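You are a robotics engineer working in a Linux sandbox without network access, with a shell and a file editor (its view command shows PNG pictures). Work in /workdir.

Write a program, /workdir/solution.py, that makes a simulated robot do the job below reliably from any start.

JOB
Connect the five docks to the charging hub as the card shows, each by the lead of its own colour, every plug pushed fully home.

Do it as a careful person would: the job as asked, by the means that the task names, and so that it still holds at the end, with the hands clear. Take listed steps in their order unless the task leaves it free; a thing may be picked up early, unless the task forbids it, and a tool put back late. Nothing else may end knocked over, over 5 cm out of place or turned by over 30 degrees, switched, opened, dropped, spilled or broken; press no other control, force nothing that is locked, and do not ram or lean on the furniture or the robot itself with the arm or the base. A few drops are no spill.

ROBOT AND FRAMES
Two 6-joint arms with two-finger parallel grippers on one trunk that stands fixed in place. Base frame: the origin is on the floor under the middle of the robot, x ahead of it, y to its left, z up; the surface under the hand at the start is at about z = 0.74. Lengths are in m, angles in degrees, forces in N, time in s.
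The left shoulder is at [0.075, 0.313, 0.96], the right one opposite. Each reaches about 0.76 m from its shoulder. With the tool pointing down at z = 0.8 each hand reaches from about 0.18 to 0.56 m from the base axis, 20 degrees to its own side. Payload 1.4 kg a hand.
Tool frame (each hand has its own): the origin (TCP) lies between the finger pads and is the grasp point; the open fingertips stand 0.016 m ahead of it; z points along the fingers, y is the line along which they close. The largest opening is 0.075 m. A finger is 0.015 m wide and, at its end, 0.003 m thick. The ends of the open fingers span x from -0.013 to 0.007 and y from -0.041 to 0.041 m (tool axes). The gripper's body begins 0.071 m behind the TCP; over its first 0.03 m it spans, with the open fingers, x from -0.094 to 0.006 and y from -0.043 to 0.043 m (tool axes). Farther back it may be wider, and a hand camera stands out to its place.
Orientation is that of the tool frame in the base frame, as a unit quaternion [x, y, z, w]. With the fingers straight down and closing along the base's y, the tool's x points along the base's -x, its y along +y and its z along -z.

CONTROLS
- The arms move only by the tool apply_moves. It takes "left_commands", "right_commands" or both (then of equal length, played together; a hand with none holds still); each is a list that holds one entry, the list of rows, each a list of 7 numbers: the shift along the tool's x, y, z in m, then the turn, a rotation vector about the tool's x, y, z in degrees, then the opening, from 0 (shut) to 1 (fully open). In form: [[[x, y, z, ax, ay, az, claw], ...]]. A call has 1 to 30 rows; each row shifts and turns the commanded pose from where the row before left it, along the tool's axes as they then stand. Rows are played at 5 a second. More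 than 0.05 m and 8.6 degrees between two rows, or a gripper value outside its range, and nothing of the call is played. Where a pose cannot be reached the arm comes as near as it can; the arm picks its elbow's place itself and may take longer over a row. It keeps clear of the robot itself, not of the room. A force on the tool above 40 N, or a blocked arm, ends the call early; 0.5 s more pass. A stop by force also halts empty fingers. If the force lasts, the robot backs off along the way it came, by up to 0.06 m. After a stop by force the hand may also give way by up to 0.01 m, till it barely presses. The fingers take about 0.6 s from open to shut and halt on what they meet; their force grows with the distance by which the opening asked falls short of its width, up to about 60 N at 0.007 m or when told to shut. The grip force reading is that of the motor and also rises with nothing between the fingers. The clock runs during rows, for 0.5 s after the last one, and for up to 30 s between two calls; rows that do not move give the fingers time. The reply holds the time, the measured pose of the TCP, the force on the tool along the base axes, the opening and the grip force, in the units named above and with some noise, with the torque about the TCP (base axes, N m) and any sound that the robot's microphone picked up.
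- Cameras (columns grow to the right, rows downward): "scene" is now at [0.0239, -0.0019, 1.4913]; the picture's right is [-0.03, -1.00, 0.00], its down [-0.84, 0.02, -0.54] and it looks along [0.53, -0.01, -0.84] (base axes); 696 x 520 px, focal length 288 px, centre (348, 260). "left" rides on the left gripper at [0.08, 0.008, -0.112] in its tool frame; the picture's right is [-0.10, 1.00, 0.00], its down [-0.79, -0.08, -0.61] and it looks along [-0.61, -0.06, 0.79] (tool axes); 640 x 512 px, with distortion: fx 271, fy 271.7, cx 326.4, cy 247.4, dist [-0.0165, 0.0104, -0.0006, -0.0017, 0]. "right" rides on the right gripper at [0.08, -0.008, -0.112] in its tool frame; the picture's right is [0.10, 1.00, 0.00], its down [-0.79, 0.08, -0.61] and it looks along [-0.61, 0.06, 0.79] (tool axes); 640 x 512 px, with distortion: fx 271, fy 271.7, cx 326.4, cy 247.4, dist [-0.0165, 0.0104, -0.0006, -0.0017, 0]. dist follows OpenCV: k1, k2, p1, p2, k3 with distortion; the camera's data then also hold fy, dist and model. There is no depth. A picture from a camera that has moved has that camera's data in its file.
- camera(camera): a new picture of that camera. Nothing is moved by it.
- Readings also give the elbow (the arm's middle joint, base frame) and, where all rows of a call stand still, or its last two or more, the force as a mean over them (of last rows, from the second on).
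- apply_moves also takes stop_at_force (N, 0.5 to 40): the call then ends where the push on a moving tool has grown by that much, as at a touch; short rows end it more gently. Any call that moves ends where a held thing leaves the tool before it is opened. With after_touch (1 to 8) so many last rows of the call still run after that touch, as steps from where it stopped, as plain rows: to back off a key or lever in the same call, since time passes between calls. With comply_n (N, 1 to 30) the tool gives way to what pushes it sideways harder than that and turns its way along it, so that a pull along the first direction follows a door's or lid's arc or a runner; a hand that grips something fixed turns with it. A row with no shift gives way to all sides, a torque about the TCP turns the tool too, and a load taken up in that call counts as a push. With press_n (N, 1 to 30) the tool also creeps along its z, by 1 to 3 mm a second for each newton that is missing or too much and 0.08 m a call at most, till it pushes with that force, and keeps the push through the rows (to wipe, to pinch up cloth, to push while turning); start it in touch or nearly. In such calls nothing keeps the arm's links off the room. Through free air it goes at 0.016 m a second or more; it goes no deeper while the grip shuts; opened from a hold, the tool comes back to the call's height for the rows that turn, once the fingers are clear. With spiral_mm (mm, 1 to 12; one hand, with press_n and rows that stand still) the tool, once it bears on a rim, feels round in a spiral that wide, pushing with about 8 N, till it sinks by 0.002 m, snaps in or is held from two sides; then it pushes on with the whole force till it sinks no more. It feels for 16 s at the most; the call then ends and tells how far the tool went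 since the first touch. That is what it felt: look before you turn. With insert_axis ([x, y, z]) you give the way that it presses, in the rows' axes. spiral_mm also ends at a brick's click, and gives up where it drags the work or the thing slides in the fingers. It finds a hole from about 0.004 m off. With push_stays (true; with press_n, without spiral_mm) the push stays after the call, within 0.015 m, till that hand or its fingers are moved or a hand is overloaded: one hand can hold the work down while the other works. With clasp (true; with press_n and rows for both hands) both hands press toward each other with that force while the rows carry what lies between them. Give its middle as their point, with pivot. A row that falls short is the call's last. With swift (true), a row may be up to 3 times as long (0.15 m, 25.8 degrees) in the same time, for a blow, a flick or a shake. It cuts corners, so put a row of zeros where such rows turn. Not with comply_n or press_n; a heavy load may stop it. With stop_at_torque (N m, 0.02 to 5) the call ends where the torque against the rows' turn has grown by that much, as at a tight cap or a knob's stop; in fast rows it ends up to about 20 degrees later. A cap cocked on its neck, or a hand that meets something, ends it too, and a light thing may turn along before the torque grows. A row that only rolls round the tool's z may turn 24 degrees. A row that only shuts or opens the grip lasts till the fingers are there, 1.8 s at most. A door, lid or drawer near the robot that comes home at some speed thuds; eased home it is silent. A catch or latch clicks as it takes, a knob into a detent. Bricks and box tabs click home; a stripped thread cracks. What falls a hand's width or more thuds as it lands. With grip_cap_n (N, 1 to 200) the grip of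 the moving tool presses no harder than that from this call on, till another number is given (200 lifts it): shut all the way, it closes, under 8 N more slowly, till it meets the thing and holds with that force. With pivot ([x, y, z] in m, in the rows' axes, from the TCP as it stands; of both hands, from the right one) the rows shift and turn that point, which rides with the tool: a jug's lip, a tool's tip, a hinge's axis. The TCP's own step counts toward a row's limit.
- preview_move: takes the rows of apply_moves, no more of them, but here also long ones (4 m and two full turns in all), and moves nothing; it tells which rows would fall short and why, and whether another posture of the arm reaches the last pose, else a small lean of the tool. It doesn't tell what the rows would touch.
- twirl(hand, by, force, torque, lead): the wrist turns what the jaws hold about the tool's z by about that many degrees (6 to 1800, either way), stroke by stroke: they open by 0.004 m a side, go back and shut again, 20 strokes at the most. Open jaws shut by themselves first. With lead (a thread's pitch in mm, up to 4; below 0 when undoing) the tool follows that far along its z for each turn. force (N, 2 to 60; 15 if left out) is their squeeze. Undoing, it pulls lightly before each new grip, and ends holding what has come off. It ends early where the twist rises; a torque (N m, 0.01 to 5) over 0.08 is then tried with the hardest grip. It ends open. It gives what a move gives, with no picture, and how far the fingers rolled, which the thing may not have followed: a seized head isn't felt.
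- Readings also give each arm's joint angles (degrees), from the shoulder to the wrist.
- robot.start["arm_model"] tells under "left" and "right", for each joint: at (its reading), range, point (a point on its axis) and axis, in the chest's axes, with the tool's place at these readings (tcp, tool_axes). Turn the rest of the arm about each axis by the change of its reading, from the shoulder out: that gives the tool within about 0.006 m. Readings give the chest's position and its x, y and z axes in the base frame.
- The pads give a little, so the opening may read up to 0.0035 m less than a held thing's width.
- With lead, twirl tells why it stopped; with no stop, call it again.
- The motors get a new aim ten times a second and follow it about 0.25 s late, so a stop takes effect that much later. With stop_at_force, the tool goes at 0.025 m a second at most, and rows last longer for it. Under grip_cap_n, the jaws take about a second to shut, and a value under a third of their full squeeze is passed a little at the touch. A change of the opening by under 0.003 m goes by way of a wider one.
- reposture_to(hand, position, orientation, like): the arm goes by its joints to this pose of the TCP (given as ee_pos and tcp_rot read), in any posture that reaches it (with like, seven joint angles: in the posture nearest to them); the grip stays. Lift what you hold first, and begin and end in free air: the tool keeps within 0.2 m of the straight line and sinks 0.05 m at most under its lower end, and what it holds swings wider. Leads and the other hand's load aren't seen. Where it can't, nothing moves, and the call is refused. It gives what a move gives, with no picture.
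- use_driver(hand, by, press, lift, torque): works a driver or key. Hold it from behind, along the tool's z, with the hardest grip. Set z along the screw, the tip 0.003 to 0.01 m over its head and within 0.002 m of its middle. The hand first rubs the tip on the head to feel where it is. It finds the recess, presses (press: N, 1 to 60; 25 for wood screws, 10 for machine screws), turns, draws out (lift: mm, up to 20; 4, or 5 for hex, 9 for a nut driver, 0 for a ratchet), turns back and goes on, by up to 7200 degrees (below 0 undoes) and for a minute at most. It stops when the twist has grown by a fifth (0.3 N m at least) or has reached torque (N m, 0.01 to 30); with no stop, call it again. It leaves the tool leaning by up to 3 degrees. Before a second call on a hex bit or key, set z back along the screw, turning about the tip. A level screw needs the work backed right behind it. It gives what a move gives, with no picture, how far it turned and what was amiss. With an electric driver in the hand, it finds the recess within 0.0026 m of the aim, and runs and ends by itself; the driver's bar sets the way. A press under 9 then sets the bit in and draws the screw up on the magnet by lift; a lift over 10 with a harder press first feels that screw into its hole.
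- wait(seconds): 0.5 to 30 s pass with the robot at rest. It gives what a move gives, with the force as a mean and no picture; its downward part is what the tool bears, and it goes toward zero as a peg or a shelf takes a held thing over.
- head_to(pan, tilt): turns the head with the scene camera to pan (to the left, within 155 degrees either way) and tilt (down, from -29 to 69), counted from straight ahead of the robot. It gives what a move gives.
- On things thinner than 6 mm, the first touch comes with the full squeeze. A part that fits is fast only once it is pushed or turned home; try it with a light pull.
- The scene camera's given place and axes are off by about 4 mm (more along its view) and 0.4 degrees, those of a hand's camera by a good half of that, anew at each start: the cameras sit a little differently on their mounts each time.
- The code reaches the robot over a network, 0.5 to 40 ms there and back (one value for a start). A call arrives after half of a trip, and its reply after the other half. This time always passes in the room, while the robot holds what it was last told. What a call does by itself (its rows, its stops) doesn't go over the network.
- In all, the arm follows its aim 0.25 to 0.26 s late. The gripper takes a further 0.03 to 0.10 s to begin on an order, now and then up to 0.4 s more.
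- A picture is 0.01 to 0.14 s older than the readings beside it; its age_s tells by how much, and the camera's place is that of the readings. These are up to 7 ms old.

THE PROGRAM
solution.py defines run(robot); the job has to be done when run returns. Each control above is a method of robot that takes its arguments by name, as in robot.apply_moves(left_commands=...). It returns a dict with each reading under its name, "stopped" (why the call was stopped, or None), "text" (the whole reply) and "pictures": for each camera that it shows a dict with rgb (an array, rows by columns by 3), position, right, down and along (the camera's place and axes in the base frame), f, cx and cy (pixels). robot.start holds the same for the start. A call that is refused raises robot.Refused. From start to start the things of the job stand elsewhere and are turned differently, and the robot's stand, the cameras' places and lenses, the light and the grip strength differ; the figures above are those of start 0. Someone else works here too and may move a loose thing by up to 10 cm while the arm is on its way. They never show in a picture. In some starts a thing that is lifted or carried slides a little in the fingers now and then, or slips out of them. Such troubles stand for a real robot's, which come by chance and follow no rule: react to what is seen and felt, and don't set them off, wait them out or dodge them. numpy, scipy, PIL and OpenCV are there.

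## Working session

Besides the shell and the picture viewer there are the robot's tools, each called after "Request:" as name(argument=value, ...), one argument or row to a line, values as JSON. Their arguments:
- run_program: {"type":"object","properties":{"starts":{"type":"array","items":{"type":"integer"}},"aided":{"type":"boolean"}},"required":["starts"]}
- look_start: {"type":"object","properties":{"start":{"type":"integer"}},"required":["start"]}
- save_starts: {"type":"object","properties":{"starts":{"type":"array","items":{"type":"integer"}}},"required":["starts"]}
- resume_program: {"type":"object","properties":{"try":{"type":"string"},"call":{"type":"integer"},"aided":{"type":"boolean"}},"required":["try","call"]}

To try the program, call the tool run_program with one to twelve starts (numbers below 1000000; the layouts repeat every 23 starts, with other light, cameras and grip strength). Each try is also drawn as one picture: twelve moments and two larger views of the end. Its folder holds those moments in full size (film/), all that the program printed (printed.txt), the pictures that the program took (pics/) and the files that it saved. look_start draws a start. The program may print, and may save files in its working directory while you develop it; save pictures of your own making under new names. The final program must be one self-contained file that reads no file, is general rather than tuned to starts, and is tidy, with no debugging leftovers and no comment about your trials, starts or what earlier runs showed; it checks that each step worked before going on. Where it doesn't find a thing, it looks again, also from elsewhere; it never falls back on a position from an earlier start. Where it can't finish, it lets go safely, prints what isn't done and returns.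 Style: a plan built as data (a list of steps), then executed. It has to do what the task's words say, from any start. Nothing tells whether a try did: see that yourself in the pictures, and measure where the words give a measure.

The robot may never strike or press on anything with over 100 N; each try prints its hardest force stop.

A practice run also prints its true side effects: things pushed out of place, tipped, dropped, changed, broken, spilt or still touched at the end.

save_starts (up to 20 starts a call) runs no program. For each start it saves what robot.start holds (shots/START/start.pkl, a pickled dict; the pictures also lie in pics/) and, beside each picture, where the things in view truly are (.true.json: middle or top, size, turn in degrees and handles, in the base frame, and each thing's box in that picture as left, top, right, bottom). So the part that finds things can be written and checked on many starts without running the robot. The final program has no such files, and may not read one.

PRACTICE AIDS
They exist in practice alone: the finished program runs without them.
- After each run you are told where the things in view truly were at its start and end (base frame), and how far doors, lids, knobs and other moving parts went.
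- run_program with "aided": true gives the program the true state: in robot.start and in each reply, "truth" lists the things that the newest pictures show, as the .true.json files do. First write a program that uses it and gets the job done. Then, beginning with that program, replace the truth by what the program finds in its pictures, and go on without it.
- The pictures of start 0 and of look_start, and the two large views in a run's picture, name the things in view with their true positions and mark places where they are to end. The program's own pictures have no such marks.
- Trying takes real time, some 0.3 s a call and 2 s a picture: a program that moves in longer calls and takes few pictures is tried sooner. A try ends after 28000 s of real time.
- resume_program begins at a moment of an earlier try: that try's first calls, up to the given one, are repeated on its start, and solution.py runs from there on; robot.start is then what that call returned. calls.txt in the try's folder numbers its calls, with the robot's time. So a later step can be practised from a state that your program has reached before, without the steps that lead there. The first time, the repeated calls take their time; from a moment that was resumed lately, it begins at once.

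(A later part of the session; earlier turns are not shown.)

```bash
cd /workdir; cat src/e_job.py; cat dev/wrap.py
```

```text
# ---------------------------------------------------------------- the job

# From where each hand looks over the table: its place and tilt, and the middle of what it sees well.
LOOKOUTS = [("left", (-0.11, 0.37, 0.17), 0, (-0.1, 0.37)), ("left", (0.04, 0.47, 0.16), 22, (0.13, 0.42)),
            ("left", (-0.11, 0.14, 0.17), 0, (-0.1, 0.14)), ("right", (-0.11, -0.3, 0.17), 0, (-0.1, -0.3)),
            ("right", (0.04, -0.4, 0.16), 22, (0.13, -0.35)), ("right", (-0.11, -0.07, 0.17), 0, (-0.1, -0.07))]
# Sideways and upward offsets for successive tries at a socket.
NUDGES = np.array([(0, 0), (0, 0), (0, -0.0015), (0, 0.0015), (0.0015, 0), (-0.0015, 0)])


class Job:
    def __init__(self, robot):
        self.rig = Rig(robot)
        self.table = self.ports = None

    def socket(self, colour, kind):
        return Pose([0, PORT_Y[self.ports[colour]] if kind == "hub" else DOCK_Y[colour], SOCKET_Z])

    # Getting to know the scene

    def park(self, side):
        self.rig.arms[side].park()
        self.rig.active = None

    def find_scene(self):
        for pan, tilt in ((0, 58), (-10, 50), (10, 64), (0, 45)):
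            self.rig.call("head_to", pan=pan, tilt=tilt)
            view = View(self.rig.call("camera", camera="scene")["pictures"]["scene"])
            station = find_station(view)
            if station:
                view.camera = station.inv() * view.camera
                card = Card(view)
                if card.match > 0.45:
                    card.read(view)
                    self.rig.calibration = Calibration(station)
                    self.rig.table = self.table = Table(card)
                    return
        raise Setback("the charging station and its card were not found")

    def use(self, arm):
        """Clear the other arm away."""
        if self.rig.active not in (None, arm):
            self.rig.active.park()
        self.rig.active = arm
        return arm

    def calibrate(self, side):
        arm = self.use(self.rig.arms[side])
        mount = None
        for y in (0.06, 0.12, 0.0, 0.18):
            arm.travel(Pose([-0.12, 0.02 + arm.sign * y, 0.05], hand_axes(0, np.radians(20))), 0.075)
            if not mount:
                mount = fit_fingertips(View(self.rig.call("camera", camera=side)["pictures"][side]), arm.mount)
                arm.mount = mount or arm.mount
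            if arm.look().fixed and mount:
                return
        raise Setback(f"the {side} hand's camera could not be calibrated")

    def look_over(self, lookout, colours=COLOURS):
        side, place, tilt, _ = lookout
        arm = self.use(self.rig.arms[side])
        arm.travel(Pose(place, hand_axes(0, np.radians(tilt))), 0)
        view = arm.look()
        self.table.take_in(view, colours)
        if not self.table.card.ports():
            self.table.card.read(view)
        LOG("seen", self.table.show())
        return view

    def read_card(self):
        card = self.table.card
        for y in (0.0, 0.08, -0.08, 0.16):
            if card.ports():
                break
            arm = self.use(self.rig.arms["right" if card.place[1] + y < 0.15 else "left"])
            arm.travel(Pose([-0.08, card.place[1] + y - 0.03, 0.2], hand_axes(0, np.radians(25))), 0)
            card.read(arm.look())
        self.ports = card.ports()
        if not self.ports:
            raise Setback("the card could not be read")

    # Connecting one plug

    def connect(self, colour, kind, tries=6):
        planner = Planner(self.rig, colour, kind, self.socket(colour, kind))
        for _ in range(tries):
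            if (colour, kind) in self.table.seated or (colour, planner.kind) in self.table.seated:
                return
            hold = None
            try:
                hold = self.approach(planner)
                LOG("hold", colour, kind, hold.purpose, hold.arm.side, "cost %.1f" % hold.cost, hold.pose.p, "tilt %.0f" % np.degrees(np.arccos(-hold.pose.R[2, 2])), "heading %.0f" % np.degrees(np.arctan2(-hold.pose.R[0, 1], hold.pose.R[1, 1])), [w.p for w in hold.way or []])
                self.take(hold, planner)
                {"insert": self.insert, "shift": self.shift, "drag": self.drag}[hold.purpose](hold, planner)
            except Setback as setback:
                print(f"{colour} {kind} plug: {setback}")
                if hold:
                    planner.failed.append(hold.pose)
                self.let_go()

    def search(self, planner, near):
        """Look for the plug from one place after another, beginning near where it is thought to be."""
        side = self.rig.active and self.rig.active.side
        for lookout in sorted(LOOKOUTS, key=lambda out: np.linalg.norm(out[3] - near[:2]) + 0.1 * (out[0] != side)):
            self.look_over(lookout, [planner.colour])
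            if self.table.plug(planner.colour, planner.kind):
                return

    def approach(self, planner):
        """Hover over the best grip, looking and choosing anew until the choice stands."""
        colour, kind = planner.colour, planner.kind
        searched = False
        for _ in range(6):
            plug = self.table.plug(colour, kind)
            hold = planner.choose() if plug or searched else NO_HOLD
            if not searched and hold.purpose in (None, "drag"):
                self.search(planner, plug.pose.p if plug else self.table.last_seen[colour])
                hold, searched = planner.choose(), True
            if not hold.purpose:
                break
            arm = self.use(hold.arm)
            hover = hold.pose.shifted(HOVER)
            arm.travel(hover, hold.opening, lift=0.07)
            self.table.take_in(arm.look(), [colour])
            LOG("hover", hold.purpose, self.table.show(colour))
            if plug and not self.table.plug(colour, kind):
                self.table.last_seen[colour], searched = plug.pose.p, False
                continue
            hold = planner.choose()
            if hold.arm is arm and np.linalg.norm(hover.twist_to(hold.pose.shifted(HOVER)) * Chain.SCALE) < 0.035:
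                return hold
        raise Setback("no grip on it was found")

    def take(self, hold, planner):
        """Go down, close the fingers and check what they hold."""
        arm, plug = hold.arm, self.table.plug(planner.colour, planner.kind)
        arm.go(hold.pose.shifted(0.022 * UP), hold.pose, opening=hold.opening, step=0.012)
        off = hold.pose.local(arm.pose().p)
        if abs(off[1]) > 0.0025 or np.linalg.norm(off) > 0.0035:
            LOG("   again", off * 1000)
            arm.go(hold.pose.shifted(0.014 * UP), hold.pose, step=0.012)
        if arm.pose().p[2] > hold.pose.p[2] + 0.007:
            raise Setback("the fingers landed on something")
        arm.grip(0, 4)
        LOG("took", "gap %.1f" % (arm.gap * 1000), (arm.pose().p - hold.pose.p) * 1000)
        self.table.last_seen[planner.colour] = hold.pose.p
        if hold.purpose == "drag":
            if arm.gap < 0.0012:
                raise Setback("the fingers missed the cable")
            return
        tool = arm.pose()
        side = tool.R[:, 1] * np.sign(tool.R[:, 1] @ np.cross(UP, plug.pose.R[:, 0]))
        ahead = unit(np.cross(side, UP))
        arm.held = plug.placed(tool.inv() * Pose(plug.pose.p, np.c_[ahead, side, np.cross(ahead, side)]))
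        arm.held.pose.p[1] = 0
        if hold.purpose == "shift":
            if arm.gap < 0.008:
                raise Setback("the fingers missed it")
            return
        kinds = [kind for kind, size in PLUG_SIZE.items() if abs(arm.gap + 0.0005 - size[1]) < 0.0011]
        if not kinds or (planner.colour, kinds[0]) in self.table.seated:
            raise Setback(f"the fingers closed to {arm.gap * 1000:.1f} mm, which is not its width")
        arm.held.kind = kinds[0]

    def check_hold(self, arm):
        """Look where the plug sits in the fingers."""
        if abs(arm.gap + 0.0005 - arm.held.size[1]) > 0.0015:
            raise Setback("it slipped from the fingers")
        view = arm.look()
        guess = view.tool * arm.held.pose
        modes = np.diag([0.003, 0.0006, 0.002, 0.015, 0.08, 0.015]) @ np.kron(np.eye(2), guess.R.T)
        ignore = dock_mask(view, arm.held.colour)
        seen = max((arm.held.placed(guess * Pose([slid, 0, 0])).refined(view, modes.T @ modes, (6, 3, 2), ignore)
                    for slid in (0, -0.005, 0.005)), key=lambda plug: plug.fit)
        LOG("held", "fit %.2f" % seen.fit, guess.local(seen.pose.p) * 1000, np.degrees(rotvec(guess.R.T @ seen.pose.R)), "front %.1f" % (seen.pose.local(view.tool(FRONT_CORNER))[0] * 1000), "rear z %.1f" % (seen.pose.local(view.tool(REAR_CORNER))[2] * 1000))
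        if seen.fit < 0.35:
            raise Setback("it is not seen in the fingers")
        arm.held.pose = view.tool.inv() * seen.pose
        front, rear = seen.pose.local(view.tool(np.array([FRONT_CORNER, REAR_CORNER])))
        if not (-0.001 < front[0] < 0.012 and rear[2] < 0.002):
            raise Setback("it sits badly in the fingers")

    def insert(self, hold, planner):
        arm, plug = hold.arm, hold.arm.held
        socket = self.socket(plug.colour, plug.kind)
        self.table.forget(plug.colour)
        arm.go(hold.pose.shifted(0.02 * UP))
        self.check_hold(arm)

        def at(depth, sideways=0.0, up=0.0):
            """The hand's pose with the tongue's tip that deep in the socket."""
            return socket.shifted([depth - plug.tongue - plug.size[0] / 2, sideways, up]) * plug.pose.inv()

        arm.travel(at(-0.06, up=0.025), step=0.025, lift=0.065)
        for nudge in NUDGES:
            arm.go(at(-0.06, up=0.004))
            self.check_hold(arm)
            arm.go(at(-0.025, *nudge), at(-0.007, *nudge), step=0.012)
            arm.look()
            for _ in range(3):
                off = at(-0.007, *nudge).p - arm.pose().p
                LOG("front", off * 1000)
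                if np.linalg.norm(off[1:]) < 0.0012:
                    break
                arm.go(at(-0.02, *nudge), at(-0.007, *nudge), step=0.008)
            if self.push(arm, at, nudge):
                break
            arm.go(at(-0.012, *nudge), step=0.008)
        else:
            raise Setback("it did not go into its socket")
        arm.grip(plug.size[1] + 0.008)
        arm.held = None
        self.table.seated[plug.colour, plug.kind] = plug.placed(socket.shifted([-plug.size[0] / 2, 0, 0]))
        arm.go(arm.pose().shifted([-0.006, 0, 0.025]), step=0.01)
        arm.travel(Pose([-0.11, socket.p[1], 0.17], hand_axes(0, 0)), before=[arm.pose().shifted([-0.03, 0, 0.03])])
        arm.grip(0, 2)
        self.table.take_in(arm.look(), COLOURS)
        LOG("SEATED", plug.colour, plug.kind, self.table.show())

    def push(self, arm, at, nudge):
        """Push harder step by step until the plug snaps home, then ease off."""
        plug = arm.held
        self.rig.heard = ""
        arm.go(at(0.002, *nudge), step=0.004)

        def press(force):
            depth = arm.pose().p[0] - at(0).p[0]
            q = arm.solve(at(min(depth + 0.003, plug.tongue + 0.002), *nudge), arm.q)[0]
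            tool, jac, _ = arm.chain.forward(q)
            push = self.rig.calibration.base.R[0] * force
            arm.follow([q], load=jac.T @ np.r_[push, np.cross(tool.R @ plug.pose.p, push)] + 1e-9, rest=2)
            return arm.pose().p - at(0, *nudge).p

        for force in (3, 6, 9, 12, 15, 18, 21):
            tip = press(force)
            LOG("   push", force, tip * 1000, self.rig.heard)
            if "snap" in self.rig.heard or np.linalg.norm(tip[1:]) > 0.007 or tip[0] > plug.tongue + 0.004 + 0.0005 * force:
                break
        for share in (0.5, 0):
            tip = press(force * share)
        LOG("   ease", tip * 1000, self.rig.heard)
        return self.rig.heard.rfind("snap") > self.rig.heard.rfind("pop")

    def shift(self, hold, planner):
        arm, end = hold.arm, hold.way[0]
        self.table.forget(planner.colour)
        self.table.last_seen[planner.colour] = end.p
        arm.travel(end.shifted(HOVER), step=0.025, lift=0.06)
        arm.go(end, step=0.012)
        self.release(arm, hold.opening)

    def drag(self, hold, planner):
        arm, end = hold.arm, hold.way[-1]
        self.table.forget(planner.colour)
        self.table.last_seen[planner.colour] = (end.p + hold.pose.p * 0.4) / 1.4
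        arm.go(hold.pose.shifted(0.015 * UP), *hold.way[:-1], end.shifted(0.016 * UP), end, step=0.02)
        LOG("dragged", "gap %.1f" % (arm.gap * 1000))
        self.release(arm, hold.opening)

    @staticmethod
    def release(arm, opening):
        arm.grip(opening)
        arm.held = None
        arm.go(arm.pose().shifted(HOVER), step=0.012)

    def let_go(self):
        """Lay down whatever the hand holds, clear of the station, and lift the hand."""
        arm = self.rig.active
        if arm is None:
            return
        tool = arm.pose()
        if arm.held and arm.gap > 0.008 and tool.p[2] > 0.028:
            self.table.forget(arm.held.colour)
            back = min(-0.1 - tool.p[0], 0) if -0.27 < tool.p[1] < 0.35 else 0
            sink = max(0.003 - tool(REAR_CORNER)[2], 0.001 - (tool * arm.held.pose)(arm.held.placed(Pose()).corners())[:, 2].min())
            arm.go(tool.shifted([back, 0, 0]), tool.shifted([back, 0, sink]), step=0.012)
        if arm.held:
            self.table.last_seen[arm.held.colour] = arm.pose().p
        if arm.pose().p[2] < 0.07:
            self.release(arm, max(arm.opening, arm.gap + 0.01) if arm.opening == 0 else arm.opening)
        arm.held = None

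    def nearness(self, colour):
        return min((plug.pose.p[0] for plug in self.table.plugs[colour]), default=1)


def run(robot):
    job = Job(robot)
    preparation = [(job.park, "left"), (job.park, "right"), (job.find_scene,),
                   (job.calibrate, "right"), (job.look_over, LOOKOUTS[4]), (job.look_over, LOOKOUTS[3]),
                   (job.calibrate, "left"), (job.look_over, LOOKOUTS[1]), (job.look_over, LOOKOUTS[0]),
                   (job.read_card,)]
    for step, *arguments in preparation:
        step(*arguments)
    plan = [(job.connect, colour, kind) for colour in sorted(COLOURS, key=job.nearness) for kind in ("dock", "hub")]
    for step, *arguments in plan * 2:
        step(*arguments)
    for side in ("left", "right"):
        job.park(side)
    job.rig.call("camera", camera="scene")
    print("seated", len(job.table.seated))

import pickle as _pickle, time as _time, traceback as _tb
_LOGF = open("log.txt", "w")
_CALLS = []
np.set_printoptions(linewidth=220, suppress=True, precision=4)

def LOG(*a):
    print("[%d]" % len(_CALLS), *a, file=_LOGF, flush=True)

class _Rec:
    def __init__(s, robot):
        s._r = robot; s.start = robot.start; s.Refused = robot.Refused
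        s._f = open("calls.pkl", "wb"); _pickle.dump(robot.start, s._f)
    def __getattr__(s, name):
        def f(**kw):
            r = getattr(s._r, name)(**kw)
            c = dict(r); c["pictures"] = {k: {a: b for a, b in p.items() if a != "rgb"} for k, p in r.get("pictures", {}).items()}
            _CALLS.append(name); _pickle.dump((name, kw, c), s._f); s._f.flush()
            extra = [l for l in r["text"].split("\n") if not l.startswith(("left_", "right_", "chest", "head pan", "clock", "taken", "left joints", "right joints", "stops so far", "heard", "stopped in"))]
            if r.get("stopped") or extra: LOG("   !!", name, (r.get("stopped") or "")[:70], [e[:110] for e in extra])
            for l in r["text"].split("\n"):
                if l.startswith("heard") and "snap" not in l: LOG("   ", l)
            if "truth" in r and r["truth"]: s.truth = {t["name"]: t for t in r["truth"]}
            return r
        return f

_run = run
def run(robot):
    t = _time.time(); c = _time.process_time()
    try:
        _run(_Rec(robot))
    except Exception:
        LOG(_tb.format_exc()); print("CRASH", _tb.format_exc()[-400:])
    LOG("real %.0f cpu %.0f" % (_time.time() - t, _time.process_time() - c))

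_VIEWS = open("views.pkl", "wb")
_look = Arm.look
def _look2(self):
    v = _look(self)
    _pickle.dump(dict(call=len(_CALLS), n=sum(c == "camera" for c in _CALLS), side=self.side, camera=(v.camera.p, v.camera.R), tool=(v.tool.p, v.tool.R), mount=(self.mount.p, self.mount.R), gap=self.gap, fixed=v.fixed), _VIEWS); _VIEWS.flush()
    return v
Arm.look = _look2

def _show(self, only=None):
    return " ".join("%s%s%s%.0f(%.0f,%.0f,z%.0f,a%.0f)" % (c[0], p.kind[0], "S" * bool(p.on_side), p.fit * 100, *(p.pose.p * 1000), np.degrees(p.pose.yaw)) for c, ps in self.plugs.items() for p in ps if only in (None, c))
Table.show = _show
_print = print
def print(*a, **k):
    if not k: LOG("PRINT", *a)
    if k or not str(a[0]).split(":")[0].endswith("plug"): _print(*a, **k)
```

```bash
cd /workdir; cat src/b_view.py
```

```text
# ---------------------------------------------------------------- pictures

def sample(image, uv):
    """The image's values at pixel places of any shape; zero outside it."""
    flat = np.asarray(uv, np.float32).reshape(-1, 2)
    padded = np.vstack([flat, np.zeros((256 - len(flat) % 256, 2), np.float32)]).reshape(-1, 256, 2)
    values = cv2.remap(image, padded, None, cv2.INTER_LINEAR).reshape((-1,) + image.shape[2:])
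    return values[:len(flat)].reshape(np.shape(uv)[:-1] + image.shape[2:])


def disc(radius):
    return cv2.getStructuringElement(cv2.MORPH_ELLIPSE, (2 * int(radius) + 1,) * 2)


def draw_strokes(strokes, width, half, pitch):
    """Strokes (mm) as an image of 2 * half mm a side with pixels of pitch mm."""
    fine = 4
    count = [int(round(h / pitch)) for h in half]
    image = np.zeros(((2 * count[1] + 1) * fine, (2 * count[0] + 1) * fine), np.uint8)
    for stroke in strokes:
        line = (np.array(stroke) * [1, -1] / pitch + count) * fine + (fine - 1) / 2
        cv2.polylines(image, [np.round(line * 16).astype(np.int32)], False, 255,
                      int(round(width / pitch * fine)), cv2.LINE_AA, 4)
    return cv2.resize(image.astype(np.float32), None, fx=1 / fine, fy=1 / fine, interpolation=cv2.INTER_AREA)


def best_match(patch, template):
    """Score and sub-pixel offset (from the patch's middle) of the template's best place."""
    scores = cv2.matchTemplate(patch, template, cv2.TM_CCOEFF_NORMED)
    j, i = np.unravel_index(scores.argmax(), scores.shape)
    if not (0 < j < scores.shape[0] - 1 and 0 < i < scores.shape[1] - 1):
        return 0.0, np.zeros(2)
    peaks = [0.5 * (a - c) / (a - 2 * b + c - 1e-9) for a, b, c in (scores[j, i - 1:i + 2], scores[j - 1:j + 2, i])]
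    return scores[j, i], np.array([i, j]) + peaks - (np.array(scores.shape[::-1]) - 1) / 2


class View:
    """One picture, white-balanced, with its camera."""

    def __init__(self, picture):
        axes = np.array([picture["right"], picture["down"], picture["along"]]).T
        self.camera = Pose(picture["position"], Rotation.from_matrix(axes).as_matrix())
        self.lens = np.array([[picture["f"], 0, picture["cx"]], [0, picture.get("fy", picture["f"]), picture["cy"]],
                              [0, 0, 1.0]])
        self.dist = np.array(picture.get("dist", np.zeros(5)), float)
        image = picture["rgb"].astype(np.float32)
        pixels = image[::4, ::4].reshape(-1, 3)
        high, low = pixels.max(1), pixels.min(1)
        grey = pixels[(high > 80) & (high < 245) & (high - low < 0.22 * high)]
        if len(grey) > 200:
            image /= np.median(grey / grey.mean(1, keepdims=True), axis=0)
        self.image = image
        self.hsv = cv2.cvtColor(image / 255, cv2.COLOR_RGB2HSV)
        self.size = np.array(image.shape[1::-1])
        self.blocked = np.zeros(image.shape[:2], np.uint8)
        self.maps = {}

    def colour(self, name):
        """How surely each pixel has this colour, from 0 to 1."""
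        if name not in self.maps:
            hue, width, saturation = COLOURS[name]
            off = np.abs((self.hsv[..., 0] - hue + 180) % 360 - 180)
            self.maps[name] = (np.clip((1.25 * width - off) / (0.5 * width), 0, 1)
                               * np.clip((self.hsv[..., 1] / saturation - 0.3) / 0.5, 0, 1)
                               * np.clip((self.hsv[..., 2] - 0.06) / 0.08, 0, 1))
        return self.maps[name]

    def project(self, points, camera=None):
        c = (camera or self.camera).local(points)
        depth = np.maximum(c[..., 2], 1e-4)
        x, y = np.clip(c[..., 0] / depth, -20, 20), np.clip(c[..., 1] / depth, -20, 20)
        r2 = np.minimum(x * x + y * y, 4)
        k1, k2, p1, p2, k3 = self.dist
        gain = 1 + r2 * (k1 + r2 * (k2 + r2 * k3))
        u = x * gain + 2 * p1 * x * y + p2 * (r2 + 2 * x * x)
        v = y * gain + p1 * (r2 + 2 * y * y) + 2 * p2 * x * y
        return np.stack([self.lens[0, 0] * u + self.lens[0, 2], self.lens[1, 1] * v + self.lens[1, 2]], -1)

    def rays(self, uv, camera=None):
        uv = np.asarray(uv, float)
        xy = cv2.undistortPoints(uv.reshape(-1, 1, 2), self.lens, self.dist).reshape(-1, 2)
        return (np.c_[xy, np.ones(len(xy))] @ (camera or self.camera).R.T).reshape(uv.shape[:-1] + (3,))

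    def on_level(self, uv, z):
        rays = self.rays(uv)
        return self.camera.p + rays * ((z - self.camera.p[2]) / np.minimum(rays[..., 2], -1e-3))[..., None]

    def shows(self, uv, margin=5):
        return (uv > margin).all(-1) & (uv < self.size - 1 - margin).all(-1) & (sample(self.blocked, uv) == 0)

    def pixel_size(self, point):
        return np.linalg.norm(point - self.camera.p) / self.lens[0, 0]

    def edge_normals(self, points, normals, tangents, camera=None):
        """Pixel places of outline points and the outward direction there."""
        uv = self.project(points, camera)
        along = unit(self.project(points + 1e-4 * tangents, camera) - uv)
        out = self.project(points + 1e-4 * normals, camera) - uv
        return uv, unit(out - along * (out * along).sum(-1, keepdims=True))

    def find_edges(self, inside, uv, normals, reach):
        """Where, within reach along the normals, the map 'inside' ends, and how clearly."""
        t = np.arange(-reach - 4, reach + 4.01, 0.5)
        across = np.array([-1, 0, 1])[:, None] * (normals[:, ::-1] * [1, -1])[:, None, None]
        spots = uv[:, None, None] + t[:, None, None] * normals[:, None, None] + across
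        member, colour = sample(inside, spots).mean(2), sample(self.image, spots).mean(2)
        k = np.arange(8, len(t) - 8)
        inner, outer = k[:, None] - np.arange(2, 7), k[:, None] + np.arange(2, 7)
        step = member[:, inner].mean(2) - member[:, outer].mean(2) + 0.25 * (member[:, k - 1] - member[:, k + 1])
        best = np.argmax(step - 0.25 * (t[k] / reach) ** 2, 1)
        row = np.arange(len(uv))
        col = row[:, None]
        contrast = colour[col, inner[best]].mean(1) - colour[col, outer[best]].mean(1)
        profile = np.einsum("nmc,nc->nm", colour, contrast)
        slope = np.zeros_like(profile)
        slope[:, 1:-1] = profile[:, :-2] - profile[:, 2:]
        window = k[best][:, None] + np.arange(-3, 4)
        peak = window[row, np.argmax(slope[col, window], 1)]
        weight = np.maximum(slope[col, peak[:, None] + np.arange(-2, 3)] - 0.4 * slope[row, peak][:, None], 0)
        offset = t[peak] + 0.5 * (weight @ np.arange(-2, 3)) / (weight.sum(1) + 1e-9)
        return uv + offset[:, None] * normals, step[row, best]


def gripper_parts(gap):
    """Corners of the gripper's body and of its two fingers, in the tool's frame."""
    body = [(x, y, z) for x in (-0.094, 0.007) for y in (-0.043, 0.043) for z in (-0.064, -0.10)]
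    finger = np.array([(0.007, 0, 0.016), (0.007, 0.003, 0.016), (-0.013, 0, 0.016), (-0.013, 0.003, 0.016),
                       (0.007, 0.009, -0.008), (0.007, 0.025, -0.06), (-0.06, 0.025, -0.06), (0.007, 0.002, -0.07),
                       (-0.06, 0.002, -0.07)]) + [0, gap / 2, 0]
    return [np.array(body), finger, finger * [1, -1, 1]]


def gripper_mask(view, mount, gap, margin):
    mask = np.zeros(view.image.shape[:2], np.uint8)
    for part in gripper_parts(gap):
        cv2.fillConvexPoly(mask, cv2.convexHull(np.round(view.project(part, mount)).astype(np.int32)), 1)
    return cv2.dilate(mask, disc(margin))


# ---------------------------------------------------------------- the charging station

def station_boxes():
    boxes = {name: (np.array([0, y - DOCK_SIZE[1] / 2, 0]), DOCK_SIZE * [1, 0.5, 1] + [0, y, 0])
             for name, y in DOCK_Y.items()}
    boxes["hub"] = (HUB_SIZE * [0, -0.5, 0], HUB_SIZE * [1, 0.5, 1])
    return boxes


MARK_PITCH = 0.3
MARKS = ([(np.array([0, y, DIGIT_Z]), draw_strokes(DIGITS[n], 2.2, (6.5, 8), MARK_PITCH)) for n, y in PORT_Y.items()]
         + [(np.array([0, y, SOCKET_Z]), draw_strokes(RIMS["wide"], 0.8, (8.4, 5), MARK_PITCH))
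            for y in PORT_Y.values()]
         + [(np.array([0, y, SOCKET_Z]), draw_strokes(RIMS[DOCK_SOCKET[name]], 0.8, (6.6, 5.4), MARK_PITCH))
            for name, y in DOCK_Y.items()])


def station_edges(view, camera, reach):
    """Outline points of the docks with the pixel places found for them; the camera is in the station's frame."""
    boxes, found = station_boxes(), [np.zeros((0, 7))]
    for name in DOCK_Y:
        middle = sum(boxes[name]) / 2
        spacing = max(0.004, 2.5 * np.linalg.norm(camera.p - middle) / view.lens[0, 0])
        points, normals, tangents = box_outline(DOCK_SIZE, DOCK_ROUNDING, camera.p - middle, spacing)
        keep = (points[:, 0] < 0.005) | (points[:, 2] < 0.015)
        points = points + middle
        uv, out = view.edge_normals(points, normals, tangents, camera)
        keep &= view.shows(uv)
        for other, (low, high) in boxes.items():
            if other != name:
                keep &= ~behind_box(camera.p, points, low - 0.001, high + 0.001)
        if keep.any():
            seen, clear = view.find_edges(view.colour(name), uv[keep], out[keep], reach)
            found.append(np.c_[points[keep], seen, out[keep]][clear > 0.5])
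    return np.vstack(found)


def station_marks(view, camera, reach):
    """The same for the digits and sockets: two rows for each, one along u and one along v."""
    pale, found = view.image.min(2), [np.zeros((0, 7))]
    for place, template in MARKS:
        uv = view.project(place, camera)
        sight = place - camera.p
        pixel = np.linalg.norm(sight) / view.lens[0, 0] * 1000 / MARK_PITCH
        if not ((uv > 8).all() and (uv < view.size - 9).all()) or unit(sight)[0] < 0.35 or pixel > 5:
            continue
        half = np.array(template.shape) // 2 + int(min(reach * pixel, 30)) + 2
        down, right = np.mgrid[-half[0]:half[0] + 1, -half[1]:half[1] + 1] * MARK_PITCH / 1000
        patch = sample(pale, view.project(place - np.stack([0 * down, right, down], -1), camera))
        score, offset = best_match(patch, cv2.GaussianBlur(template, (0, 0), 0.7 * pixel))
        if score > 0.66:
            seen = view.project(place - np.r_[0, offset] * MARK_PITCH / 1000, camera)
            found.append(np.array([np.r_[place, seen, 2, 0], np.r_[place, seen, 0, 2]]))
    return np.vstack(found)


def fit_station(view, camera_of, x, prior, reaches):
    """Refine x so that camera_of(x), the camera in the station's frame, explains the picture.

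    Returns x, what the picture tells of it, and the number of features that agree."""
    info, agree = np.zeros((len(x), len(x))), 0
    for reach in reaches:
        camera = camera_of(x)
        found = np.vstack([station_edges(view, camera, reach), station_marks(view, camera, reach)])
        if len(found) < 12:
            return x, 0 * info, 0

        def residuals(y):
            return ((view.project(found[:, :3], camera_of(y)) - found[:, 3:5]) * found[:, 5:]).sum(1)

        x, info = robust_fit(residuals, x, prior, max(0.4, reach / 5))
        agree = int((np.abs(residuals(x)) < 0.8).sum())
    return x, info, agree


def dock_overlap(view, cameras, shifts):
    """For each camera (in the station's frame) and pixel shift: how well the docks cover their colours."""
    side = np.linspace(-0.028, 0.028, 5)
    inner = [(0, y, z) for y in side for z in (0.005, 0.017, 0.04)] + [(0.02, y, 0.045) for y in side]
    outer = [(-0.006, y, 0) for y in side] + [(0, y, z) for y in (-0.037, 0.037) for z in (0.005, 0.018, 0.03)]
    weights = np.r_[np.ones(len(inner)), -np.ones(len(outer))]
    scores = np.zeros((len(cameras), len(shifts)))
    for name, y in DOCK_Y.items():
        evidence = cv2.GaussianBlur((view.colour(name) - 0.3) * (view.blocked == 0), (0, 0), 1.2)
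        points = np.array(inner + outer) + [0, y, 0]
        for score, camera in zip(scores, cameras):
            score += sample(evidence, view.project(points, camera) + shifts[:, None]) @ weights
    return scores


def find_station(view):
    """The station's pose from a picture of the whole table, or None."""
    x, y = np.meshgrid(np.arange(0.3, 0.7, 0.008), np.arange(-0.35, 0.25, 0.008))
    places = np.stack([x.ravel(), y.ravel(), np.full(x.size, TABLE_Z)], -1)
    probes = np.array([(0, -0.022, 0.012), (0, 0.022, 0.012), (0.004, -0.025, 0.045), (0.004, 0.025, 0.045),
                       (0.045, -0.026, 0.045), (0.045, 0.026, 0.045), (-0.014, -0.02, 0), (-0.014, 0.02, 0)])
    weights = np.array([1, 1, 1, 1, 1, 1, -1, -1])
    evidence = {name: cv2.GaussianBlur(view.colour(name), (0, 0), 1.0) for name in DOCK_Y}
    best, station = 0.0, None
    for yaw in np.radians(np.arange(-24, 25, 3)):
        turn = Pose(R=rot(yaw * UP))
        scores = sum(sample(evidence[name], view.project(places[:, None] + turn(probes + [0, y, 0]))) @ weights
                     for name, y in DOCK_Y.items())
        if scores.max() > best:
            best, station = scores.max(), Pose(places[scores.argmax()], turn.R)
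    if best < 16:
        return None

    def placed(x):
        return station.moved(np.r_[x[:2], 0, 0, 0, x[2]])

    x, _, agree = fit_station(view, lambda x: placed(x).inv() * view.camera, np.zeros(3),
                              np.diag(1 / np.array([0.03, 0.03, 0.1]) ** 2), (4, 3, 2))
    return placed(x) if agree > 30 else None


def fit_fingertips(view, mount):
    """The camera's pose on the gripper, from the outline of the open fingertips; None if they aren't clear."""
    rim = ([(0.0407 + 0.18 * (0.015 - z), z, 1, 0.18) for z in np.arange(-0.008, 0.0141, 0.002)]
           + [(0.0371 - 0.3 * (0.014 - z), z, -1, 0.3) for z in np.arange(0.007, 0.0141, 0.001)]
           + [(y, 0.016, 0, 1) for y in (0.0392, 0.0395, 0.0398)])
    rim = np.vstack([np.array(rim) * [side, 1, side, 1] for side in (-1, 1)])
    points = np.c_[np.full(len(rim), 0.007), rim[:, :2]]
    normals = np.c_[np.zeros(len(rim)), rim[:, 2:]]
    tangents = np.cross(normals, [1, 0, 0])
    bright = view.hsv[..., 2]
    ground = np.median(sample(bright, view.project([(0.007, y, 0.03) for y in np.arange(-0.05, 0.05, 0.005)], mount)))
    dark = np.clip((0.8 - bright / ground) / 0.3, 0, 1).astype(np.float32)
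    shifts = np.stack(np.meshgrid(*[np.arange(-0.009, 0.0091, 0.001)] * 2, np.arange(-0.009, 0.0091, 0.003)), -1)
    shifts = shifts.reshape(-1, 1, 3) @ mount.R.T
    cover = (sample(dark, view.project(points - 0.001 * normals - shifts, mount))
             - sample(dark, view.project(points + 0.001 * normals - shifts, mount))).sum(1)
    x, miss = shifts[cover.argmax(), 0], np.ones(1)
    for reach in (3, 2, 2):
        uv, out = view.edge_normals(points, normals, tangents, mount.shifted(x))
        seen, clear = view.find_edges(dark, uv, out, reach)
        keep = clear > 0.4

        def residuals(y):
            return ((view.project(points, mount.shifted(y)) - seen) * out).sum(1)[keep]

        x, _ = robust_fit(residuals, x, np.eye(3) / 0.005 ** 2, 0.5)
        miss = np.abs(residuals(x))
    return mount.shifted(x) if (miss < 0.8).sum() > 0.7 * len(points) else None
```

```bash
cd /workdir; cat src/b_wcard.py src/b_xleads.py
```

```text
# ---------------------------------------------------------------- the card

class Card:
    """The card on its stand: five rows, each a coloured label joined by a line to a dark port label."""

    ROWS = 0.2213 - 0.0489 * np.arange(5)
    OUTLINE = vectors(0, *combinations(np.linspace(-0.212, 0.212, 5), np.linspace(0, 0.3, 4)))
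    FIGURES = [draw_strokes([np.array(stroke) * [1.32, 1.44] for stroke in strokes], 3, (10, 13), 1.0)
               for strokes in DIGITS.values()]

    def __init__(self, view):
        rough = self.search(view, np.array([0.28, 0.03, 0]), 0.012, (15, 20, 6), 250)[0]
        self.place, self.match = self.settle(view, rough)
        self.colours = np.zeros((len(self.ROWS), len(COLOURS)))
        self.digits = np.zeros((len(self.ROWS), len(DIGITS)))

    @staticmethod
    def pose_at(place):
        return Pose(place * [1, 1, 0], about(2, place[..., 2]) @ about(1, np.radians(30)))

    def search(self, view, around, step, counts, probes):
        """The place (x, y, yaw) on a grid at which the labels match best, and how well."""
        across, height = (np.arange(probes) * 0.618034 % 1 - 0.5) * 0.408, np.linspace(0.003, 0.246, probes)
        inside = np.minimum(np.minimum(0.0194 - np.abs(height[:, None] - self.ROWS).min(1), 0.193 - np.abs(across)),
                            np.abs(across + 0.0327) - 0.0447)
        paper = np.clip(-inside / step * 2, -1, 1)
        places = around + np.stack(combinations(*[np.arange(-n, n + 1) for n in counts]), -1) * step * [1, 1, 6]
        pale = cv2.GaussianBlur(view.image.min(2), (0, 0), 0.3 + 0.3 * step / view.pixel_size(around * [1, 1, 0]))
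        scores = []
        for some in np.array_split(places, len(places) * probes // 10000):
            pose = self.pose_at(some)
            uv = view.project(vectors(0, across, height) @ np.swapaxes(pose.R, 1, 2) + pose.p[:, None])
            values, shown = sample(pale, uv).T, view.shows(uv).T
            values = (values - (values * shown).sum(0) / (shown.sum(0) + 1e-9)) * shown
            scores = np.r_[scores, unit(paper - paper.mean()) @ values / (np.linalg.norm(values, axis=0) + 1)]
        return places[scores.argmax()], scores.max()

    def settle(self, view, place):
        for step in (0.005, 0.002, 0.001):
            place, match = self.search(view, place, step, (3, 3, 3), 2000)
        return place, match

    def read(self, view):
        """Add what this picture shows of each row's colour and digit."""
        pose = self.pose_at(self.settle(view, self.place)[0])
        down, right = np.mgrid[-17:18, -14:15] / 1000
        figures = [cv2.GaussianBlur(figure, (0, 0), 550 * view.pixel_size(pose.p)) for figure in self.FIGURES]
        for row, height in enumerate(self.ROWS):
            uv = view.project(pose(vectors(0, *combinations(np.linspace(0.02, 0.18, 17), height + np.r_[-0.014, 0.014]))))
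            self.colours[row] += [(sample(view.colour(name), uv) * view.shows(uv)).mean() for name in COLOURS]
            uv = view.project(pose(vectors(0, -0.1757 - right, height - down)))
            scores = np.array([best_match(sample(view.image.min(2), uv), figure)[0] for figure in figures])
            if view.shows(uv).all() and scores.max() > 0.82:
                self.digits[row] += np.maximum(scores - scores.max() + 0.2, 0)

    def ports(self):
        """The port of each colour; None while the reading is in doubt."""
        choices = []
        for table in (self.colours, self.digits):
            orders = np.array(list(permutations(range(len(table)))))
            scores = table[np.arange(len(table)), orders].sum(1)
            if np.diff(np.sort(scores))[-1] < 0.08:
                return None
            choices.append(orders[scores.argmax()])
        return {list(COLOURS)[colour]: list(DIGITS)[digit] for colour, digit in zip(*choices)}


# ---------------------------------------------------------------- plugs and cables

SLEEVE = np.array([(-0.014, 0, 0), (-0.029, 0, 0)])


class Plug:
    """A plug's body; its x leads to the tongue, its y across the wide side."""

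    def __init__(self, colour, kind, pose, fit=0.0):
        self.colour, self.kind, self.pose, self.fit = colour, kind, pose, fit

    @property
    def size(self):
        return PLUG_SIZE[self.kind]

    @property
    def tongue(self):
        return TONGUE["wide" if self.kind == "hub" else DOCK_SOCKET[self.colour]]

    @property
    def on_side(self):
        return abs(self.pose.R[2, 1]) > 0.7

    @property
    def width(self):
        return self.size[2 if self.on_side else 1]

    def placed(self, pose, fit=0.0):
        return Plug(self.colour, self.kind, pose, fit)

    def corners(self, sleeve=0.0):
        return self.pose(box_points(-self.size / 2 - [sleeve, 0, 0], self.size / 2, 2))

    def refined(self, view, spread, reaches, ignore=None):
        """The plug fitted to its outline in the picture; spread is the doubt of its pose, as a twist.

        Parts of the outline that touch the mask 'ignore' are left out."""
        x, inside = np.zeros(6), view.colour(self.colour)
        prior = np.linalg.inv(spread) if np.ndim(spread) == 2 else np.diag(1 / np.array(spread) ** 2)
        for reach in reaches:
            now = self.pose.moved(x)
            points, normals, tangents = box_outline(self.size, PLUG_ROUNDING, now.local(view.camera.p),
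                                                    max(0.001, 1.5 * view.pixel_size(now.p)))
            uv, out = view.edge_normals(now(points), normals @ now.R.T, tangents @ now.R.T)
            keep = (uv > 4).all(1) & (uv < view.size - 5).all(1)
            keep &= ~near_segment(uv + out, view.project(now(SLEEVE)), 0.0042 / view.pixel_size(now.p))
            if ignore is not None:
                keep &= sample(ignore, uv + 2 * out) == 0
            if keep.sum() < 10:
                return self.placed(now)
            points, out = points[keep], out[keep]
            seen, clear = view.find_edges(inside, uv[keep], out, reach)

            def residuals(y):
                return ((view.project(self.pose.moved(y)(points)) - seen) * out).sum(1) * (clear > 0.4)

            x, _ = robust_fit(residuals, x, prior, max(0.4, reach / 5))
        fit = (np.exp(-(residuals(x) / 0.8) ** 2) * (clear > 0.4)).mean() - 0.004 * x @ prior @ x
        return self.placed(self.pose.moved(x), fit)


def near_segment(points, segment, radius):
    start, way = segment[0], segment[1] - segment[0]
    share = np.clip((points - start) @ way / (way @ way + 1e-9), 0, 1)
    return np.linalg.norm(points - start - share[..., None] * way, axis=-1) < radius


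def lying_shapes(view, colour, uv):
    """For each kind of plug, flat and on its side: the pose that best covers the blob at this pixel."""
    spot, yaws = view.on_level(uv, 0.006), np.radians(np.arange(0, 360, 6))
    sight = unit(spot - view.camera.p)
    level = unit(np.cross(sight, UP))
    plane = np.array([level, np.cross(sight, level)])
    wide, narrow = (np.moveaxis(np.mgrid[-n:n + 1, -n:n + 1], 0, -1).astype(np.float32) / 1000 for n in (42, 32))
    pixels = view.project(spot + wide @ plane)
    patch = ((2 * sample(view.colour(colour), pixels) - 1) * view.shows(pixels, 1)).astype(np.float32)
    found = []
    for kind, size in PLUG_SIZE.items():
        for roll in (0, np.pi / 2):
            best = (-1, None, None)
            for axes in about(2, yaws) @ about(0, roll):
                edges = (plane @ axes * (size / 2 - 0.0003)).T
                normals = unit(edges[:, ::-1] * [1, -1])
                outside = (np.abs(narrow @ normals.T) - np.abs(normals @ edges.T).sum(1)).max(-1)
                sleeve = SLEEVE @ axes.T @ plane.T
                template = np.clip(-outside / 0.001, -1, 1) * (outside < 0.003) * np.where(outside > -0.003, 1, 0.5)
                template[(outside > 0) & near_segment(narrow, sleeve, 0.0042)] = 0
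                template[(outside > 0) & near_segment(narrow, sleeve, 0.0018)] = 1
                scores = cv2.matchTemplate(patch, (template / np.abs(template).sum()).astype(np.float32), cv2.TM_CCORR)
                if scores.max() > best[0]:
                    best = (scores.max(), axes, np.array(np.unravel_index(scores.argmax(), scores.shape)) - 10)
            cover, axes, shift = best
            middle = view.on_level(view.project(spot + shift / 1000 @ plane), np.abs(axes[2]) @ size / 2)
            found.append(Plug(colour, kind, Pose(middle, axes), cover))
    return found


def find_plugs(view, colour, usable):
    """The plugs of this colour that lie on the table; usable masks the pixels that show the table."""
    mask = ((view.colour(colour) > 0.5) & usable).astype(np.uint8)
    thickness = cv2.GaussianBlur(cv2.distanceTransform(mask, cv2.DIST_L2, 5), (0, 0), 0.8)
    rows, columns = np.nonzero((thickness > 1.5) & (thickness == cv2.dilate(thickness, disc(3))))
    if not len(rows):
        return []
    uv = np.c_[columns, rows].astype(float)
    spots = view.on_level(uv, 0.006)
    radii = thickness[rows, columns] * view.camera.local(spots)[:, 2] / view.lens[0, 0]
    plugs, tried = [], []
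    for i in np.argsort(-radii):
        if radii[i] < 0.0042 or len(tried) == 5 or any(np.linalg.norm(spots[i] - spot) < 0.012 for spot in tried):
            continue
        tried.append(spots[i])
        shapes = lying_shapes(view, colour, uv[i])
        fits = []
        for shape in shapes:
            if shape.fit > max(0.5, max(other.fit for other in shapes) - 0.15):
                plug = shape.refined(view, lying_spread(view, shape.pose), (4, 2, 2))
                plug.fit = (plug.fit + shape.fit) / 2 - 0.06 * plug.on_side
                fits.append(plug)
        if fits:
            plugs.append(max(fits, key=lambda plug: plug.fit))
    kept = []
    for plug in sorted(plugs, key=lambda plug: -plug.fit):
        if plug.fit > 0.52 and all(np.linalg.norm(plug.pose.p - other.pose.p) > 0.012 for other in kept):
            kept.append(plug)
    return kept[:2]


def lying_spread(view, pose):
    """How a plug on the table, or on a cable there, may differ from its first guess."""
    ray = (view.camera.p - pose.p) / (view.camera.p - pose.p)[2]
    ahead, across = pose.R[:, 0], np.cross(UP, pose.R[:, 0])
    modes = np.array([np.r_[ahead, 0, 0, 0] * 0.003, np.r_[across, 0, 0, 0] * 0.003, np.r_[ray, 0, 0, 0] * 0.0012,
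                      np.r_[0, 0, 0, ahead] * 0.05, np.r_[0, 0, 0, across] * 0.05, np.r_[0, 0, 0, UP] * 0.1])
    return modes.T @ modes


def cover_mask(view, points, margin):
    """The pixels that the hull of these points covers, as far as it is in front of the camera."""
    mask = np.zeros(view.image.shape[:2], np.uint8)
    seen = view.camera.local(points)
    points = points[seen[:, 2] > 0.25 * np.linalg.norm(seen, axis=1)]
    if len(points) > 2:
        cv2.fillConvexPoly(mask, cv2.convexHull(np.round(view.project(points)).astype(np.int32)), 1)
        mask = cv2.dilate(mask, disc(margin))
    return mask


def box_points(low, high, count=4):
    return vectors(*combinations(*[np.linspace(a, b, count) for a, b in zip(low, high)]))


def dock_mask(view, colour, margin=0.0015):
    """The pixels of a dock with its collar and the knob at its back."""
    low, high = station_boxes()[colour]
    top = [(0.079 + 0.033 * np.cos(a), DOCK_Y[colour] + 0.033 * np.sin(a), z)
           for a in np.linspace(0, 2 * np.pi, 12) for z in (0.04, 0.062)]
    return cover_mask(view, box_points(low - margin, high + margin), 1) | cover_mask(view, np.array(top), 2)


class Table:
    """What the pictures last showed of the leads: a map of each colour, and the loose and the seated plugs."""

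    PITCH = 0.002

    def __init__(self, card):
        self.card = card
        self.cells = vectors(*np.meshgrid(*[np.arange(a, b, self.PITCH) for a, b in zip(*TABLE)], indexing="ij"), 0.002)
        self.cables = {colour: np.zeros(self.cells.shape[:2], np.float32) for colour in COLOURS}
        self.plugs = {colour: [] for colour in COLOURS}
        self.last_seen = {colour: np.array([-0.1, y, 0]) for colour, y in DOCK_Y.items()}
        self.seated = {}

    def hidden(self, view):
        """The pixels in which something stands before the table."""
        mask = view.blocked | cover_mask(view, self.card.pose_at(self.card.place)(Card.OUTLINE), 4)
        mask |= cover_mask(view, box_points(*station_boxes()["hub"]), 0)
        for colour, y in DOCK_Y.items():
            mask |= dock_mask(view, colour)
            mask |= cover_mask(view, box_points((0.053, y - 0.026, 0.04), (0.105, y + 0.026, 0.22)), 0)
        for plug in self.seated.values():
            mask |= cover_mask(view, plug.corners(0.012), 3)
        return mask

    def take_in(self, view, colours):
        """Renew the maps where the picture shows the table, and look for the plugs of the given colours."""
        hidden = self.hidden(view)

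        def in_sight(points, margin):
            uv = view.project(points)
            near = np.linalg.norm(points - view.camera.p, axis=-1) < min(0.6, 3.3 * view.camera.p[2])
            return uv, near & view.shows(uv, margin) & (sample(hidden, uv) == 0)

        spots = view.on_level(np.stack(np.meshgrid(*[np.arange(1.5, n, 4) for n in view.size]), -1), 0.006)
        on_table = ((spots[..., :2] > TABLE[0] - 0.012) & (spots[..., :2] < TABLE[1] + 0.012)).all(-1)
        on_table = cv2.resize((on_table & in_sight(spots, 0)[1]).astype(np.uint8), tuple(view.size))
        uv, visible = in_sight(self.cells, 1)
        for colour, cable in self.cables.items():
            shown = view.colour(colour)
            if colour in colours:
                new = find_plugs(view, colour, on_table > hidden)
                for plug in new:
                    shown = shown * (cover_mask(view, plug.corners(), 2) == 0)
                old = [plug for plug in self.plugs[colour] if not in_sight(plug.corners(), 6)[1].all()
                       and all(np.linalg.norm(plug.pose.p - other.pose.p) > 0.025 for other in new)]
                self.plugs[colour] = self.pair_up(colour, new + old)
            cable[visible] = sample(shown, uv[visible])

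    def pair_up(self, colour, plugs):
        """A lead has one plug of each kind; the first ones in the list count."""
        loose = [kind for kind in PLUG_SIZE if (colour, kind) not in self.seated]
        plugs = plugs[:len(loose)]
        for plug in plugs:
            kind = plug.kind if plug.kind in loose else loose[0]
            plug.kind = loose.pop(loose.index(kind))
        return plugs

    def plug(self, colour, kind):
        return next((plug for plug in self.plugs[colour] if plug.kind == kind), None)

    def forget(self, colour):
        self.plugs[colour] = []
        self.cables[colour] *= 0

    def clutter(self, but=None, without=None):
        """A map of what lies on the table but for one plug or one lead; plugs count threefold."""
        total = sum(cable for colour, cable in self.cables.items() if colour != without)
        for colour, plugs in self.plugs.items():
            for plug in plugs:
                if plug is not but and colour != without:
                    cv2.fillConvexPoly(total, cv2.convexHull(np.round(self.cell(plug.corners())).astype(np.int32)), 3)
        return total

    def cell(self, points):
        return ((points[..., :2] - TABLE[0]) / self.PITCH)[..., ::-1]

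    def cable_points(self, colour):
        """Points along the middle of a cable, and its direction at each."""
        smooth = cv2.GaussianBlur(self.cables[colour], (0, 0), 1.3)
        dx, dy = np.gradient(smooth)
        (xx, xy), yy = np.gradient(dx), np.gradient(dy)[1]
        i, j = np.nonzero(smooth > 0.25)
        heading = 0.5 * np.arctan2(2 * xy[i, j], (xx - yy)[i, j])
        points, across = self.cells[i, j], about(2, heading)[..., 1]
        beside = np.maximum(*[sample(smooth, self.cell(points + side * across)) for side in (-0.002, 0.002)])
        ridge = smooth[i, j] - beside
        kept = []
        for k in np.argsort(-ridge)[:np.count_nonzero(ridge > 0)]:
            if not kept or np.linalg.norm(points[kept] - points[k], axis=1).min() > 0.005:
                kept.append(k)
        return points[kept], heading[kept]
```

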